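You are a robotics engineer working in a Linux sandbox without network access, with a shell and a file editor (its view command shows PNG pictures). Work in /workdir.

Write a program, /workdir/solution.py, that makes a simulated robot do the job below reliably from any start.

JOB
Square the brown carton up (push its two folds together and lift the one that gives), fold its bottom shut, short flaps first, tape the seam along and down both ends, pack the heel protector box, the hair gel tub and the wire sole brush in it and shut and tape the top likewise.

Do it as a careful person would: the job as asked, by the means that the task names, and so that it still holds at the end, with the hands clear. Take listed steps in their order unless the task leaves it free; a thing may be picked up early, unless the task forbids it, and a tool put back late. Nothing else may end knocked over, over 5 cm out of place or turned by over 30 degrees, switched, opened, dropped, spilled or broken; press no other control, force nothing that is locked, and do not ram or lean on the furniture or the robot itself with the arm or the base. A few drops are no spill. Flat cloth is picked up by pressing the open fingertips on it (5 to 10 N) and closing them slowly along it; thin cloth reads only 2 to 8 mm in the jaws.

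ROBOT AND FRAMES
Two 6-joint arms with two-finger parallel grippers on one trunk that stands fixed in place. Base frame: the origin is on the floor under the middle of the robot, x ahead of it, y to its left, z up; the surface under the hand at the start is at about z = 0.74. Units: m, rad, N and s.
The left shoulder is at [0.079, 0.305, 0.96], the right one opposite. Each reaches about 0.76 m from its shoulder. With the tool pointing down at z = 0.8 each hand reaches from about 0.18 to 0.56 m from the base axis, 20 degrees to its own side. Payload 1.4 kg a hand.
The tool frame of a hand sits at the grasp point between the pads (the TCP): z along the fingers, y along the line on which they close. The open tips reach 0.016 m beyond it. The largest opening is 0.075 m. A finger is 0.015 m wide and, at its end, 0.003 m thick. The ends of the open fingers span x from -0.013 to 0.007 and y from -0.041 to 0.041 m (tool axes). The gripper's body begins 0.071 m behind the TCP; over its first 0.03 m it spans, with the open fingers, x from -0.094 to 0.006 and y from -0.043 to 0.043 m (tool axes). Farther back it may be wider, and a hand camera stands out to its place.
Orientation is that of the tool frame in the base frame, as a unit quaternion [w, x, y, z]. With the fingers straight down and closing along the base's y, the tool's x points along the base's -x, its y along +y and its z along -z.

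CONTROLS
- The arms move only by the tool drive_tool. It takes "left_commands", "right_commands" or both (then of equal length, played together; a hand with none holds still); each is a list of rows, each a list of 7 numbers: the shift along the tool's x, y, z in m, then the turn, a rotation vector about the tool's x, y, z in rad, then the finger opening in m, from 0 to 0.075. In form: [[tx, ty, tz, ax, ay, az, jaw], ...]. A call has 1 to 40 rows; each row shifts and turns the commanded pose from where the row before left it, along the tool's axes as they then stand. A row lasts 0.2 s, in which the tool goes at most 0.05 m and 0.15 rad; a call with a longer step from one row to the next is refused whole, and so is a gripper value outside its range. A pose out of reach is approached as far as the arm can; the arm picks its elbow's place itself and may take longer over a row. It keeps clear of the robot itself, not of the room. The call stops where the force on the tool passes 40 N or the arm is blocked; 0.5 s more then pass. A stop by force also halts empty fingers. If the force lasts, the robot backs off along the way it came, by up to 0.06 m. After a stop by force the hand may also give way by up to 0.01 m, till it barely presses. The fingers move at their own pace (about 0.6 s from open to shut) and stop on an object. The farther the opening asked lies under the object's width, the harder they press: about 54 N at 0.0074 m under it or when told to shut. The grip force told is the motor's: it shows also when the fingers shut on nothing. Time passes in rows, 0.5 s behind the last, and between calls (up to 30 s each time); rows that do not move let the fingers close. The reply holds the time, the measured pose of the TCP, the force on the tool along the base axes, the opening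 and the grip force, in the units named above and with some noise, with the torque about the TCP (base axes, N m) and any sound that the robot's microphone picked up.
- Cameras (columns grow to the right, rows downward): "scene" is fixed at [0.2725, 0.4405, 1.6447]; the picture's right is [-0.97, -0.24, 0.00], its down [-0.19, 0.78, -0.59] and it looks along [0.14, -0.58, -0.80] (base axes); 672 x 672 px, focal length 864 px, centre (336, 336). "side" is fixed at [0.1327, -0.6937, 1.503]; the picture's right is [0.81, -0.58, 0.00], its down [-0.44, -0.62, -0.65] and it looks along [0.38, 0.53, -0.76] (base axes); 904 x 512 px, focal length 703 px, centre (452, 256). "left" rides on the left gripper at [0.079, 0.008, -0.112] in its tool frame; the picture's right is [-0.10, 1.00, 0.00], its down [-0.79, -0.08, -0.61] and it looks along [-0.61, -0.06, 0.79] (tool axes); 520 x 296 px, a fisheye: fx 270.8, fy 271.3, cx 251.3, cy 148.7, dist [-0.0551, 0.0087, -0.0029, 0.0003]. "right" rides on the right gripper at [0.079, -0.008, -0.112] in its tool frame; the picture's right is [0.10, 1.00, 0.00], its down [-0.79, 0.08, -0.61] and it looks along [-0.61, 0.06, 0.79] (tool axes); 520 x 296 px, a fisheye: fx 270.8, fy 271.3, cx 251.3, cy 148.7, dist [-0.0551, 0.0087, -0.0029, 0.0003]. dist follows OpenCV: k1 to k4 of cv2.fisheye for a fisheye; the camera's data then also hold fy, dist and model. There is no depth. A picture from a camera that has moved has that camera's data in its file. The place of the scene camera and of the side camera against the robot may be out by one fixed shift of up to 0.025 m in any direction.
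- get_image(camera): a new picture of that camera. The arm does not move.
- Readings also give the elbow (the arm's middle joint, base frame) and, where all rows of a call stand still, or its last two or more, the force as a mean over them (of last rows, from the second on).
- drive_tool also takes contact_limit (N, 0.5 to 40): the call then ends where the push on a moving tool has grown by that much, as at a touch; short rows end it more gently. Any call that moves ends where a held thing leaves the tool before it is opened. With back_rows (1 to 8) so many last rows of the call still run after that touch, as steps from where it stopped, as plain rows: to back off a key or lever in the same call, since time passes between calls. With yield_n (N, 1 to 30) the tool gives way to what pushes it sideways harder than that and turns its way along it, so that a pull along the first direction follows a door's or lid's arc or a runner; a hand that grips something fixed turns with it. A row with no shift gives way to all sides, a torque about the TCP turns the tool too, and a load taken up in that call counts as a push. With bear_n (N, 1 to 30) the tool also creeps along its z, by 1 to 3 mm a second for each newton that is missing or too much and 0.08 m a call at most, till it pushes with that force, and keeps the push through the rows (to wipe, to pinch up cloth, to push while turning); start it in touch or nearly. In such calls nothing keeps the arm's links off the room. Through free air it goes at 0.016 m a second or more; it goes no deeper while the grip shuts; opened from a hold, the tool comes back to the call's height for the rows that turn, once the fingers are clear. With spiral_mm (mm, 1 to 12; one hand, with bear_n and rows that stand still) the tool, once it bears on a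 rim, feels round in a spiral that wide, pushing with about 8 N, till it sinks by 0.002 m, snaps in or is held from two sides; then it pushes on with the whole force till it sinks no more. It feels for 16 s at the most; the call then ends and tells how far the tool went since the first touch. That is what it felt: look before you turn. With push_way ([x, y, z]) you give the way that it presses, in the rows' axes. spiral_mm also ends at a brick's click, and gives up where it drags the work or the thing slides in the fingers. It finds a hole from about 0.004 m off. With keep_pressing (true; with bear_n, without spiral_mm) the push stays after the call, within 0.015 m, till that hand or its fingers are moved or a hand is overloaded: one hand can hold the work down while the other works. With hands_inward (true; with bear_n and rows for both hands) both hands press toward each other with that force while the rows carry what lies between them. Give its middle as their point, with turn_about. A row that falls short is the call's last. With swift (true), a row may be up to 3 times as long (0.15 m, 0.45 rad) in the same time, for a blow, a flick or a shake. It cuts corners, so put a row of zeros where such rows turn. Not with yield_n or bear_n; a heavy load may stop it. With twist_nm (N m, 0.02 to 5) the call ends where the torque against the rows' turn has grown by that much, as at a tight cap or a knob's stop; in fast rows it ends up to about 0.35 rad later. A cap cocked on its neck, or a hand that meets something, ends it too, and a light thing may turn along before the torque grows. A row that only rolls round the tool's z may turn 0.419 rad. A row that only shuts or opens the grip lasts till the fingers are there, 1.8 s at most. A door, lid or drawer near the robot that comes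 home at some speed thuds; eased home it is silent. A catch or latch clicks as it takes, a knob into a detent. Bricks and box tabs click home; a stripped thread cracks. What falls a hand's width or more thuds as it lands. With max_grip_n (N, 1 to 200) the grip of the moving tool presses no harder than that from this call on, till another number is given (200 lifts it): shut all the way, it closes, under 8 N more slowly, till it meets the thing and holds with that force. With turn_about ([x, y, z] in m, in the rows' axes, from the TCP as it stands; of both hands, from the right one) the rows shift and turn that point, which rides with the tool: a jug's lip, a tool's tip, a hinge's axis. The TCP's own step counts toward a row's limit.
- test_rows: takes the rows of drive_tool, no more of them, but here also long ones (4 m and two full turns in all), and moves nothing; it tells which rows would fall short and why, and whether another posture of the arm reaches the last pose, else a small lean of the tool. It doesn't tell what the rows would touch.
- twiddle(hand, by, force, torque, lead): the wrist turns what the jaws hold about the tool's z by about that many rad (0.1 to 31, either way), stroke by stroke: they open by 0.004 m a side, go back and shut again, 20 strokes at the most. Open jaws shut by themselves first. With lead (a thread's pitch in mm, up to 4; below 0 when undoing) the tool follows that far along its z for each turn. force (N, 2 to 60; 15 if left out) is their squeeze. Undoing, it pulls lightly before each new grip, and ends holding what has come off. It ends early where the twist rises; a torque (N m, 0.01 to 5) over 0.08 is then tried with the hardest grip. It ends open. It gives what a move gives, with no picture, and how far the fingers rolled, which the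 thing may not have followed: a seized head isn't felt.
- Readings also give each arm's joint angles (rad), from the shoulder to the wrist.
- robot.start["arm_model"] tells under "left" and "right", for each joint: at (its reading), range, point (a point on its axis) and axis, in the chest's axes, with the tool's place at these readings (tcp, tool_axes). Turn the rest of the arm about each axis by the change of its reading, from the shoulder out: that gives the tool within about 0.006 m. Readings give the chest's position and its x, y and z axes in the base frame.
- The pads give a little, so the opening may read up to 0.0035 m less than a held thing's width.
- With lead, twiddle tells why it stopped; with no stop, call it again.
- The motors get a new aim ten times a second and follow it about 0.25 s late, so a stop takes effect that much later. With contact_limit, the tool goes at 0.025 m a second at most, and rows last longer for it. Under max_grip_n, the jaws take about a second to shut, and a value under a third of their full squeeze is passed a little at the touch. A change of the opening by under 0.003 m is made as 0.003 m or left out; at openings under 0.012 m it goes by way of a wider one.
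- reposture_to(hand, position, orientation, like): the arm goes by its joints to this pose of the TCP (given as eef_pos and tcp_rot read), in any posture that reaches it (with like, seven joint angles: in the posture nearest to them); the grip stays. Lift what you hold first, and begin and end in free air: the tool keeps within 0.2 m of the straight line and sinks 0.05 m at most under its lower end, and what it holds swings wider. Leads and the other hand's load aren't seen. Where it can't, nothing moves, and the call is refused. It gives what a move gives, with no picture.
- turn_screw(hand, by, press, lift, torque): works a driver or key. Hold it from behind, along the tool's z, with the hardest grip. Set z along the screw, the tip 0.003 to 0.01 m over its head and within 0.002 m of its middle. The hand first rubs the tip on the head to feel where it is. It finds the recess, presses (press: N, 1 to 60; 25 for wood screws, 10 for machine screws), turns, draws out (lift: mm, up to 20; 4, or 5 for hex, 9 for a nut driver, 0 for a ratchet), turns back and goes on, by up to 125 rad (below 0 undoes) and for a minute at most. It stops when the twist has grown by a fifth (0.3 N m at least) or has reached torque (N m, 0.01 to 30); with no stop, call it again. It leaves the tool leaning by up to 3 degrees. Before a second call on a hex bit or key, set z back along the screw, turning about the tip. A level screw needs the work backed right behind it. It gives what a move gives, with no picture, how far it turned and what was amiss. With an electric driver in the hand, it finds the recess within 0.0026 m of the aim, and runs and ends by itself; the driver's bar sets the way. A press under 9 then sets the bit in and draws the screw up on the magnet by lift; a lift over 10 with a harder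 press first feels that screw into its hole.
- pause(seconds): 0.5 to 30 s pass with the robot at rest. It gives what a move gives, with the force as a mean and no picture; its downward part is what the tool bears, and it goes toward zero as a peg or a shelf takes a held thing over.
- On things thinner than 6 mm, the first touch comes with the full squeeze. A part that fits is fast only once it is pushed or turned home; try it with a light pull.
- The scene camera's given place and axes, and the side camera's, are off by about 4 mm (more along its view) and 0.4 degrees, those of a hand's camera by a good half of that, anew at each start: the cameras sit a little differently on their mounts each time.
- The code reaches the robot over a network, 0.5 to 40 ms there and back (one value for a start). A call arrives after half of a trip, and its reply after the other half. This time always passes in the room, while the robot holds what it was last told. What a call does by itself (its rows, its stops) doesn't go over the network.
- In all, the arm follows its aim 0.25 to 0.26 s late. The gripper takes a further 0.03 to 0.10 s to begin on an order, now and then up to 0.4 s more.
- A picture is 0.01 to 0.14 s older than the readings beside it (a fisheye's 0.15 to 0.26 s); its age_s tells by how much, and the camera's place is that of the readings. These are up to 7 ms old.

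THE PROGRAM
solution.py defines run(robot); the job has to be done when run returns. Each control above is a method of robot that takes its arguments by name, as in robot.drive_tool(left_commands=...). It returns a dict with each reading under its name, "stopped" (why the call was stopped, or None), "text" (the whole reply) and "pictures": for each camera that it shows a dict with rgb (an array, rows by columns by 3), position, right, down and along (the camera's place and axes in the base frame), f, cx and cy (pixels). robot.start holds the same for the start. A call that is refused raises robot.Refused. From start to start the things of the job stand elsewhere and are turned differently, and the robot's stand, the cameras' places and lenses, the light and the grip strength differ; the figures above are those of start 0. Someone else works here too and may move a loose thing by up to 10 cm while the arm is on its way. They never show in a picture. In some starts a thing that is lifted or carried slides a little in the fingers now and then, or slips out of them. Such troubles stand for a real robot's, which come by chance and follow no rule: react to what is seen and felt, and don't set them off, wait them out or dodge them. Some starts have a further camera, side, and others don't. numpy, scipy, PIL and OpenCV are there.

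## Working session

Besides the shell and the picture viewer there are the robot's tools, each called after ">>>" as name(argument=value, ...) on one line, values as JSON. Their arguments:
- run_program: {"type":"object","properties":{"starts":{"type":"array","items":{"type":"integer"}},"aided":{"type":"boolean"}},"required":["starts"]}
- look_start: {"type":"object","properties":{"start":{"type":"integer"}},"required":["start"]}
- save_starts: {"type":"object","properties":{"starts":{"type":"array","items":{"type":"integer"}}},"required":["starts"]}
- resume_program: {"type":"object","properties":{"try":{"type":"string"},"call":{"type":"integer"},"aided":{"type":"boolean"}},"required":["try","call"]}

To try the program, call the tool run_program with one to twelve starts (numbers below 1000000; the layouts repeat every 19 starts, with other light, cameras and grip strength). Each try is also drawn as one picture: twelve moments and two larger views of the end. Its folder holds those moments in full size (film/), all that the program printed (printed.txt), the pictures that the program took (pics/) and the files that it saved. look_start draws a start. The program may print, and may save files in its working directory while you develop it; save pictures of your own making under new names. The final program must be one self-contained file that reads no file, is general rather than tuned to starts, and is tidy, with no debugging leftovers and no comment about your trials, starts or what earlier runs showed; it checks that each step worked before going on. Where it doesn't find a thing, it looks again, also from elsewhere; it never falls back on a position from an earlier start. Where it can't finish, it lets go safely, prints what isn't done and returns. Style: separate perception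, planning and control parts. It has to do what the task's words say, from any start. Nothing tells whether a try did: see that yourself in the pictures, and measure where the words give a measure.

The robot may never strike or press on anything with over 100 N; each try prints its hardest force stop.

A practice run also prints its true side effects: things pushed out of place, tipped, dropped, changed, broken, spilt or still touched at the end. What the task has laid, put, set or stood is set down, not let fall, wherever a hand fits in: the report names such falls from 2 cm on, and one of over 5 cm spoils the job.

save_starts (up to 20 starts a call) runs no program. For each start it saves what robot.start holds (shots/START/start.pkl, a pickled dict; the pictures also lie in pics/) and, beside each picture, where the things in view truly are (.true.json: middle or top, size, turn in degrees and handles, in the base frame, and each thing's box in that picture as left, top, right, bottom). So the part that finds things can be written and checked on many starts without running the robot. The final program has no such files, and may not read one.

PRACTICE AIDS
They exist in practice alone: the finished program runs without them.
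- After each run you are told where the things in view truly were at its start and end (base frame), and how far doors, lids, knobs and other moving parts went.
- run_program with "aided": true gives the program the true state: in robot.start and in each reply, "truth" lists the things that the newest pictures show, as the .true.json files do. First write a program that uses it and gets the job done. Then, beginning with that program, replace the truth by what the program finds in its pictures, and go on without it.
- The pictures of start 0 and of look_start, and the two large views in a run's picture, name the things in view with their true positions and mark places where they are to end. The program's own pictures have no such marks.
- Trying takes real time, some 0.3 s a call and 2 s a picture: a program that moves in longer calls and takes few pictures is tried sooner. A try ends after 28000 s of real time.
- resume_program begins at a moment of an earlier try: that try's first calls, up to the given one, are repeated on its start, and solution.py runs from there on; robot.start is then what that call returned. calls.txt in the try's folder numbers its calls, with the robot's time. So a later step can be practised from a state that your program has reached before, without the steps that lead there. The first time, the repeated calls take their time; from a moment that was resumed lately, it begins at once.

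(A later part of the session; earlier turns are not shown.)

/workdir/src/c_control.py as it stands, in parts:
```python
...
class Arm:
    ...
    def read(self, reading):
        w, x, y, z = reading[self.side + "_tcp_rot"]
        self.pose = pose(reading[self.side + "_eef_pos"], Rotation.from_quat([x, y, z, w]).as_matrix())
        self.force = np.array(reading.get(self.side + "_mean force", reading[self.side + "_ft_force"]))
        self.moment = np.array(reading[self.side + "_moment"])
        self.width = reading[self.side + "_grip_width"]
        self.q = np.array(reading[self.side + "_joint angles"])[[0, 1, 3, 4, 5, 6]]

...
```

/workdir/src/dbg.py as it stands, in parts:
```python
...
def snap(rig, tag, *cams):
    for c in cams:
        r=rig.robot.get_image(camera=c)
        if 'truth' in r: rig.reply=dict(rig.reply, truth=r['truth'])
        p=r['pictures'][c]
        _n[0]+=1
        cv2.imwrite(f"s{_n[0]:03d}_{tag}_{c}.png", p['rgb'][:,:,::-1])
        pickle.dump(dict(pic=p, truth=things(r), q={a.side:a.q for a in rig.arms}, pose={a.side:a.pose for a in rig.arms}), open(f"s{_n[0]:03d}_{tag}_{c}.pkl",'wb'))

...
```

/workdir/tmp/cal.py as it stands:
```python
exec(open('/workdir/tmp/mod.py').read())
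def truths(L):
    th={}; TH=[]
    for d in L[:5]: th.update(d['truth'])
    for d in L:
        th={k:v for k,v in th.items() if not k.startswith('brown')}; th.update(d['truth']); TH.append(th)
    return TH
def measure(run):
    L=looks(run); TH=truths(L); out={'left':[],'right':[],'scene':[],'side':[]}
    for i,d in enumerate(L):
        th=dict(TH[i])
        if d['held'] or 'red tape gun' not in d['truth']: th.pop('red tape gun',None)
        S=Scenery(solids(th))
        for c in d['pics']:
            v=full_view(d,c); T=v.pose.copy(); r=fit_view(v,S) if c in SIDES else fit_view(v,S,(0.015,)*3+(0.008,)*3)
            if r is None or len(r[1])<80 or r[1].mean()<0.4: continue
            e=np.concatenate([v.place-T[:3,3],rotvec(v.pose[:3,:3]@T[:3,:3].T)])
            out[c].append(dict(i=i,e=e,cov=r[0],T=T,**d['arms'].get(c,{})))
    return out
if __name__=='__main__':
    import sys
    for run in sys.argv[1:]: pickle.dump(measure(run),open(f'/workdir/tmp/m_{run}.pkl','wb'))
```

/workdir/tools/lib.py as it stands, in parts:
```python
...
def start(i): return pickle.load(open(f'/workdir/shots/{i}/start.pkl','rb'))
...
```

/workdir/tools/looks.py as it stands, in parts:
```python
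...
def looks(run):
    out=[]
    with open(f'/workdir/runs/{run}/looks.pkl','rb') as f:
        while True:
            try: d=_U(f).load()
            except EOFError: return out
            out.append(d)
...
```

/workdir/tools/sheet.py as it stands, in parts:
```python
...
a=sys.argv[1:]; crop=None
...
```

```bash
cd /workdir && cat tools/looks.py tools/state.py tools/dry.py tools/mk.sh exp/all.py tmp/reg.py; ls runs 2>/dev/null | tail -5; ls
```

```text
exec(open('/workdir/tools/state.py').read())
def looks(run):
    out=[]
    with open(f'/workdir/runs/{run}/looks.pkl','rb') as f:
        while True:
            try: d=_U(f).load()
            except EOFError: return out
            out.append(d)
def view_of(d,c):
    p=dict(d['pics'][c]); p['rgb']=cv2.imdecode(p['rgb'],1); return View(p,c)
CORN=np.array([(x,y,z) for x in (-1,1) for y in (-1,1) for z in (-1,1)])
EDG=[(i,j) for i in range(8) for j in range(i) if np.abs(CORN[i]-CORN[j]).sum()==2]
def draw_blocks(img,v,blocks,col=(0,255,0),k=1):
    for b in blocks:
        P=apply(b.frame,CORN*b.half)
        for i,j in EDG:
            p=v.project(np.linspace(P[i],P[j],9))
            if np.abs(p).max()<3000: cv2.polylines(img,[np.int32(((p+.5)*k-.5)*16)],False,col,1,cv2.LINE_AA,4)
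    return img
exec(open('/workdir/tools/layouts.py').read().split("if __name__")[0])
import time
class Rb: start=start(0)
def state(t):
    """job as at the mark whose time is t (newest such)"""
    f=max((f for f in glob.glob('/workdir/states/*.pkl') if abs(float(os.path.basename(f).split('_')[0])-t)<0.051),key=os.path.getmtime)
    d=pload(f); rig=Rig(Rb); MEM.clear(); MEM.update(d['mem'])
    for a,v in zip(rig.arms,d['arms']): a.__dict__.update(v); a.pose=a.aim.copy(); a.width=a.jaw
    eye=TrueEye(rig); CTX.update(rig=rig,eye=eye); return Job(rig,eye)
_choose=choose
VERB=[0]
def choose(arm,stages,jaw,cost=0.0,least=0.0):
    p=_choose(arm,stages,jaw,cost,least)
    if p is None and VERB[0]: print(arm.side); why(arm,stages,jaw,1)
    return p
"""dry run of the steps with ideal outcomes: python3 tools/dry.py 0 4 ..."""
exec(open('/workdir/tools/state.py').read())
import sys,traceback
GUNS={1:(0.40,-0.48,-8),2:(0.55,-0.449,14),4:(0.459,-0.564,-11),7:(0.41,-0.55,0),8:(0.5,-0.5,-20),9:(0.48,-0.53,8),10:(0.55,-0.65,3),11:(0.55,-0.6,-10),12:(0.57,-0.595,7),13:(0.55,-0.54,0),14:(0.4,-0.45,-12),15:(0.53,-0.5,10)}
class Mock:
    Refused=KeyError; n=0; t=0.0
    def __init__(s,i): s.start=start(i)
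    def reply(s): s.n+=1; return dict(s.start,stopped=None,text='heard: snap',time_s=s.t)
    def drive_tool(s,**k):
        for h in ('left_commands','right_commands'):
            if h in k:
                r=np.array(k[h]); assert 1<=len(r)<=40 and np.linalg.norm(r[:,:3],axis=1).max()<=0.05 and np.linalg.norm(r[:,3:6],axis=1).max()<=0.15,(h,np.linalg.norm(r[:,:3],axis=1).max(),np.linalg.norm(r[:,3:6],axis=1).max())
        s.t+=0.5+0.2*len(r); return s.reply()
    def pause(s,**k): return s.reply()
    def reposture_to(s,**k): return s.reply()
def ideal(self,*a,**k):
    for arm,p in a[0].items():
        m=min(arm.kin.margin(arm.loaded(*(x if isinstance(x,tuple) else (x,NO_FORCE)))) for x in p)
        if m<0.01: print('!!MARGIN',arm.side,round(m,3),traceback.extract_stack()[-3].name)
    r=_follow(self,*a,**k)
    for x in self.arms: x.pose=x.aim.copy(); x.q=x.kin.joints(x.aim); x.width=max(x.jaw,0.0036 if not len(x.cargo) else 0.03)
    return r
Rig.follow=ideal
Rig.note=lambda self,r: setattr(self,'reply',r) or r
class Ideal(TrueEye):
    def __init__(s,rig,i):
        s.rig=rig; s.th=truth(i)
        if 'red tape gun' not in s.th: x,y,a=GUNS[i]; s.th['red tape gun']=dict(centre=vec(x,y,0.769),yaw=a,size=[.3,.13,.058])
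        s.carton=true_sheet(s.th) if 'brown carton' in s.th else Carton.lying(0.37,-0.06,-108*DEG,88*DEG)
    def save(s): pass
    def look(s,expected=None,cams=None): s.carton=expected or s.carton; return s.carton
    def set_down(s,name,goal):
        s.held=tuple(n for n in s.held if n!=name); t=s.th[s.NAMES[name]]; s.th[s.NAMES[name]]=dict(t,centre=goal[:3,3]+Z*t['size'][2]/2*(name!='gun'),yaw=yaw_of(goal)/DEG); print('[put',name[:4],end='] ')
    def see_held(s,name,T): return T
def SHOW(*a): pass
REC=MARK=GOOD=ROLLER=DBG=SHOW
if __name__=='__main__':
  for i in map(int,sys.argv[1:]):
    r=Mock(i); rig=Rig(r); eye=Ideal(rig,i); CTX.update(rig=rig,eye=eye); j=Job(rig,eye); t0=time.time(); print(i,end=' ')
    cl=j.clamp
    def clamp():
        eye.carton=eye.carton.folded(dict.fromkeys(range(4),90*DEG)); cl()
    j.clamp=clamp
    try: j.do(); print('done',r.n,'calls',round(r.t),'s; cpu',round(time.time()-t0))
    except Trouble as e: print('TROUBLE',e,[f.name for f in traceback.extract_tb(e.__traceback__)][2:])
    except KeyError as e: print('missing',e)
#!/bin/bash
# usage: mk.sh exp/foo.py  -> builds an experiment as solution.py
cd /workdir
cat $(ls src/[a-d]_*.py src/[a-d][0-9]_*.py 2>/dev/null | sort) src/dbg.py "$@" > solution.py
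python3 -m py_compile solution.py
def run(robot):
    j=get_job(robot)
    try: j.do()
    except Trouble as e: print('TROUBLE',e)
exec(open('/workdir/tools/lib.py').read())
K=np.repeat([1000,1/DEG],3)
def grav(kin,q):
    """gravity torque shapes: hand mass, forearm mass, upper arm"""
    fr=kin.frames(q); T=fr[-1]@kin.home
    tau=np.zeros(6)
    for link,pt,m in ((5,apply(T,(-0.01,0,-0.11)),0.9),(3,apply(fr[3],kin.points[4]),0.4),(2,apply(fr[2],(kin.points[2]+kin.points[3])/2),1.0),(1,apply(fr[1],(kin.points[1]+kin.points[2])/2),1.5)):
        Jv=kin.jacobian(q,pt)[:3]; Jv[:,link+1:]=0; tau+=-9.81*m*Jv[2]
    return tau
def rows(c,m,terms):
    kin=KIN[c]; J=kin.jacobian(m['q'],m['T'][:3,3]); R=m['pose'][:3,:3]; tau=grav(kin,m['q'])
    cols=[J]; sig=[[0.05]*6]
    if 'mount' in terms: cols.append(np.kron(np.eye(2),R)); sig.append([0.002]*3+[0.004]*3)
    if 'base' in terms: cols.append(np.eye(6)[:,:3]); sig.append([0.02]*3)
    if 'tilt' in terms: cols.append(np.vstack([np.cross(np.eye(3),m['T'][:3,3]-kin.base).T,np.eye(3)])[:,:2]); sig.append([0.01]*2)
    if 'sag' in terms: cols.append((J*tau)[:,1:5]); sig.append([0.005,0.005,0.03,0.03])
    if 'sign' in terms: cols.append((J*np.tanh(tau/0.1))[:,1:]); sig.append([0.01]*5)
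    if 'scale' in terms: cols.append(J*(m['q']-vec(0,1,1.2,0,0,0))); sig.append([0.02]*6)
    return np.hstack(cols),np.concatenate(sig)
def regress(c,M,terms,extra=(0.001,0.15)):
    A=[rows(c,m,terms)[0] for m in M]; sig=rows(c,M[0],terms)[1]
    W=[np.linalg.inv(m['cov']+np.diag(np.repeat([extra[0],extra[1]*DEG],3)**2)) for m in M]
    H=np.diag(1/sig**2)+sum(a.T@w@a for a,w in zip(A,W)); x=np.linalg.solve(H,sum(a.T@w@m['e'] for a,w,m in zip(A,W,M)))
    res=[m['e']-a@x for a,m in zip(A,M)]
    return x,np.sqrt(np.diag(np.linalg.inv(H))),res,np.mean([r@w@r for r,w in zip(res,W)])/6
if __name__=='__main__':
  for run in sys.argv[1:]:
    D=pickle.load(open(f'/workdir/tmp/m_{run}.pkl','rb'))
    for c in SIDES:
        M=[]; 
        for m in D[c]:
            if not M or gap(m['pose'],M[-1]['pose'])[0]>0.005: M.append(m)
        print(run,c,len(M))
        for terms in (('mount','base'),('mount','base','tilt'),('mount','base','sag'),('mount','base','scale')):
            x,s,res,chi=regress(c,M,terms); print('  ',terms[-1],'chi %.2f'%chi,'off',np.round(x[:6]/DEG,1),'rms',np.round(np.sqrt(np.mean(np.square(res),0))*K,1), np.round(x[6:12]*K,1), np.round(x[12:]*1000,1))
    for c in ():
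        if D[c]: print('  ',c,len(D[c]),np.round(np.median([m['e'] for m in D[c]],0)*K,1),np.round(np.std([m['e'] for m in D[c]],0)*K,1))
090_start26
090_start31
091_start2
091_start26
091_start43
__pycache__
exp
pics
runs
shots
solution.py
src
start0
states
tmp
tools
```

```bash
cd /workdir && cat tools/sheet.py exp/cal.py tmp/cal2.py tmp/reg2.py | head -120; cat > tmp/v1.py <<'E'
exec(open('/workdir/tools/looks.py').read())
import sys
L=looks('091_start26')
for i,d in enumerate(L[:6]): print(i,d['tag'],d['step'],list(d['pics']))
ims=[]
for i,c in ((0,'left'),(1,'left'),(2,'right'),(3,'right'),(0,'right'),(3,'left')):
    ims.append(cv2.imdecode(L[i]['pics'][c]['rgb'],1)[:,:,::-1])
cv2.imwrite('tmp/a.png',np.vstack([np.hstack(ims[i:i+2]) for i in (0,2,4)]))
E
python3 tmp/v1.py
```

```text
"""sheet.py out.png cols width files... [crop=x0,y0,x1,y1]"""
import sys, cv2, numpy as np, os
a=sys.argv[1:]; crop=None
if a[-1].startswith('crop='): crop=list(map(int,a.pop()[5:].split(',')))
out,cols,w=a[0],int(a[1]),int(a[2])
ims=[]
for f in a[3:]:
    im=cv2.imread(f)
    if crop: im=im[crop[1]:crop[3],crop[0]:crop[2]]
    im=cv2.resize(im,(w,int(im.shape[0]*w/im.shape[1])),interpolation=cv2.INTER_AREA if w<im.shape[1] else cv2.INTER_CUBIC)
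    cv2.putText(im,os.path.basename(f)[:-4],(4,16),0,0.5,(0,255,255),1,cv2.LINE_AA)
    ims.append(im)
rows=[]
for k in range(0,len(ims),cols):
    r=ims[k:k+cols]; h=max(i.shape[0] for i in r)
    r=[np.pad(i,((0,h-i.shape[0]),(0,0),(0,0))) for i in r]
    r=np.hstack(r); rows.append(np.pad(r,((0,0),(0,cols*w-r.shape[1]),(0,0))))
cv2.imwrite(out,np.vstack(rows))
def run(robot):
    j=get_job(robot); rig=j.rig; eye=j.eye
    for arm, places in ((j.left, (0.14, -0.2)), (j.right, (-0.2, -0.55))):
        j.park(rig.other(arm))
        for y in places:
            j.view(arm, vec(0.44, y, TABLE)); rig.rest(1.0); eye.look()
    rng=np.random.default_rng(1); sight=vec(-math.sin(21*DEG),0,math.cos(21*DEG))
    for arm in (j.right,j.left):
        j.park(rig.other(arm))
        aims=[apply(eye.carton.frame,(0,0,0)),eye.board.frame[:3,3],eye.gun[:3,3]]
        aims=np.array([aims[0],(aims[0]+aims[1])/2,(aims[0]+aims[2])/2 if arm is j.right else aims[1]])
        R=TURNS[rng.integers(0,len(TURNS),20000)]; s=R@sight
        T=pose(aims[rng.integers(0,3,len(R))]+rng.normal(0,0.02,(len(R),3))*(1,1,0)-s*rng.uniform(0.26,0.42,(len(R),1))-R@CAMERA,R)
        T=T[(s[:,2]<-0.45)&(arm.kin.margin(T)>0.15)]
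        q=arm.kin.joints(T); ok=around(j.solids(),balls=rig.other(arm).balls()).room(arm.body.balls(q,arm.held(OPEN)))>0.055
        T,q=T[ok],q[ok]; pick=[0]
        for _ in range(21): pick.append(int(np.min([np.linalg.norm((q-q[i])*(1.3,1.3,1,1,1,0.6),axis=1) for i in pick],0).argmax()))
        while pick:
            i=min(pick,key=lambda i:np.linalg.norm(q[i]-arm.q)); pick.remove(i)
            try: rig.travel(arm,T[i],j.solids(),OPEN)
            except Trouble as e: print(e); continue
            P=[arm.pose]
            rig.rest(0.5); P.append(arm.pose)
            if len(pick)%4==0: record('early',(arm.side,),None)
            rig.rest(0.5); P.append(arm.pose); rig.rest(0.5); P.append(arm.pose)
            record('cal',(arm.side,),None)
            if len(pick)%6==0: print([round(gap(a,b)[0]*1000,1) for a,b in zip(P,P[1:])],end=' ')
exec(open('/workdir/tmp/cal.py').read().split("if __name__")[0])
exec(open('/workdir/tmp/reg.py').read().split("if __name__")[0].split("\n",1)[1])
def measure2(run,terms=('mount','base')):
    L=looks(run); TH=truths(L); D={}
    for c in SIDES:
        x=None
        for it in range(3):
            M=[]
            for i,d in enumerate(L):
                if c not in d['pics']: continue
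                th={k:v for k,v in TH[i].items() if k.startswith('brown') and true_carton(d['truth']) is not None or k in d['truth']}
                if true_carton(th) is None or len(TH[i])>0 and d['tag'] in('cal','again','early'): th={**{k:v for k,v in th.items() if not k.startswith('brown')},**{k:v for k,v in TH[3].items() if k.startswith('brown')}}
                if d['held']: th.pop('red tape gun',None)
                v=full_view(d,c); T=v.pose.copy(); m=dict(i=i,T=T,tag=d['tag'],**d['arms'][c])
                if x is not None:
                    e=rows(c,m,terms)[0]@x; v.pose=pose(v.place+e[:3],rot(e[3:])@T[:3,:3])
                r=fit_view(v,Scenery(solids(th)),(0.012,)*3+(0.05,)*3 if x is None else (0.006,)*3+(0.015,)*3)
                if r is None or len(r[1])<80 or r[1].mean()<0.42: continue
                m.update(e=np.concatenate([v.place-T[:3,3],rotvec(v.pose[:3,:3]@T[:3,:3].T)]),cov=r[0],fit=v.pose,th=th,found=r[1].mean()); M.append(m)
            x,s,res,chi=regress(c,M,terms)
        D[c]=M
    return D
if __name__=='__main__':
    for run in sys.argv[1:]: pickle.dump(measure2(run),open(f'/workdir/tmp/m_{run}.pkl','wb'))
exec(open('/workdir/tmp/reg.py').read().split("if __name__")[0])
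for run in sys.argv[1:]:
    D=pickle.load(open(f'/workdir/tmp/m_{run}.pkl','rb'))
    for c in SIDES:
        M=[m for m in D[c] if m['tag']=='cal']
        E={m['i']:m for m in D[c]}
        print(run,c,len(M),'early',[round(float(np.linalg.norm((m['e']-E[m['i']+1]['e'])[:3])*1000),1) for m in D[c] if m['tag']=='early' and m['i']+1 in E])
        for terms in (('mount','base'),('mount','base','tilt'),('mount','base','sag'),('mount','base','sign'),('mount','base','scale'),('mount','base','tilt','sag'),('mount','base','tilt','sag','sign')):
            x,s,res,chi=regress(c,M,terms); print('  ',terms[2:],'chi %.2f'%chi,'off',np.round(x[:6]/DEG,1),'rms',np.round(np.sqrt(np.mean(np.square(res),0))*K,1), I(x[6:9],1000), I(x[12:],1000))
0 look ['run', '<module>', '_run_code'] ['scene', 'side', 'left', 'right']
1 look ['run', '<module>', '_run_code'] ['scene', 'side', 'left', 'right']
2 look ['run', '<module>', '_run_code'] ['scene', 'side', 'left', 'right']
3 look ['run', '<module>', '_run_code'] ['scene', 'side', 'left', 'right']
4 cal ['<module>', '_run_code', '_run_module_as_main'] ['right']
5 early ['<module>', '_run_code', '_run_module_as_main'] ['right']
```

View /workdir/tmp/a.png

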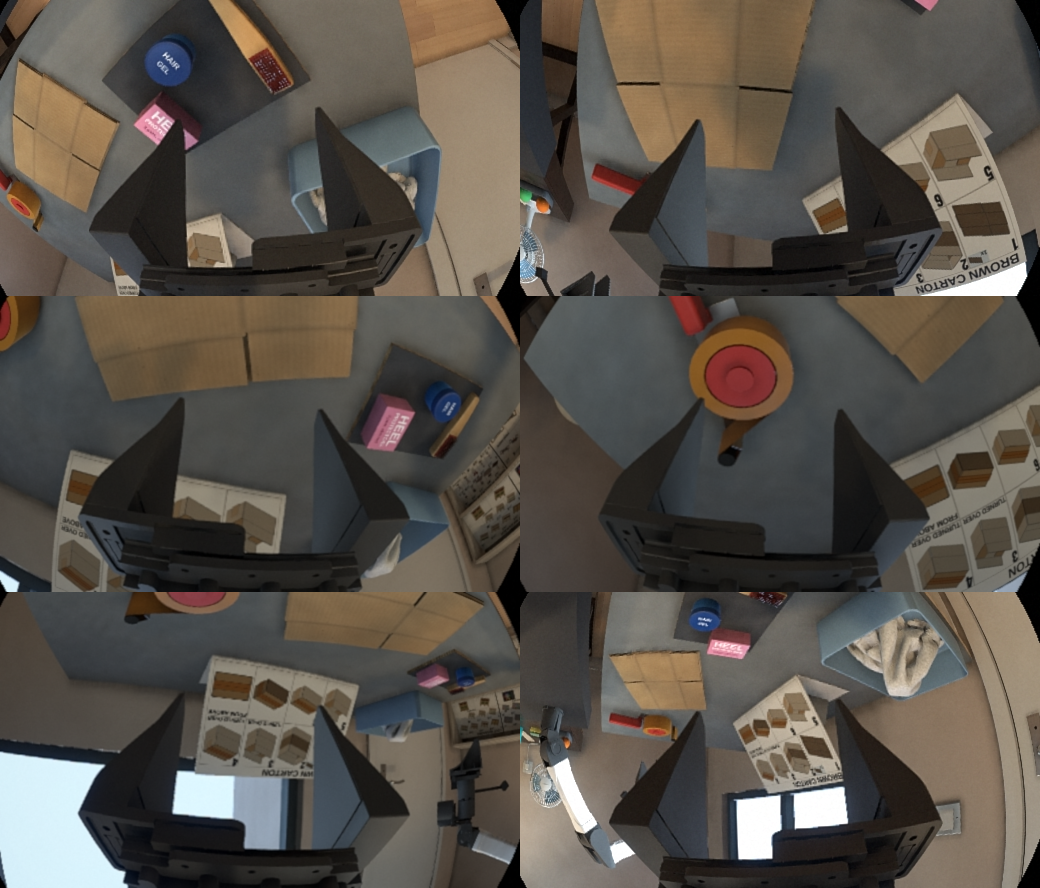

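```bash
cd /workdir && cat > tmp/v2.py <<'E'
exec(open('/workdir/tools/looks.py').read())
ims=[]
for i in range(19):
    s=start(i); p=s['pictures']
    im=cv2.resize(p['scene']['rgb'][:,:,::-1],(270,270),interpolation=cv2.INTER_AREA).copy()
    cv2.putText(im,str(i)+('S' if 'side' in p else ''),(4,16),0,0.5,(0,255,255),1); ims.append(im)
ims.append(ims[0]*0)
cv2.imwrite('tmp/a.png',np.vstack([np.hstack(ims[i:i+5]) for i in range(0,20,5)]))
E
python3 tmp/v2.py
```

```text
(no output)
```

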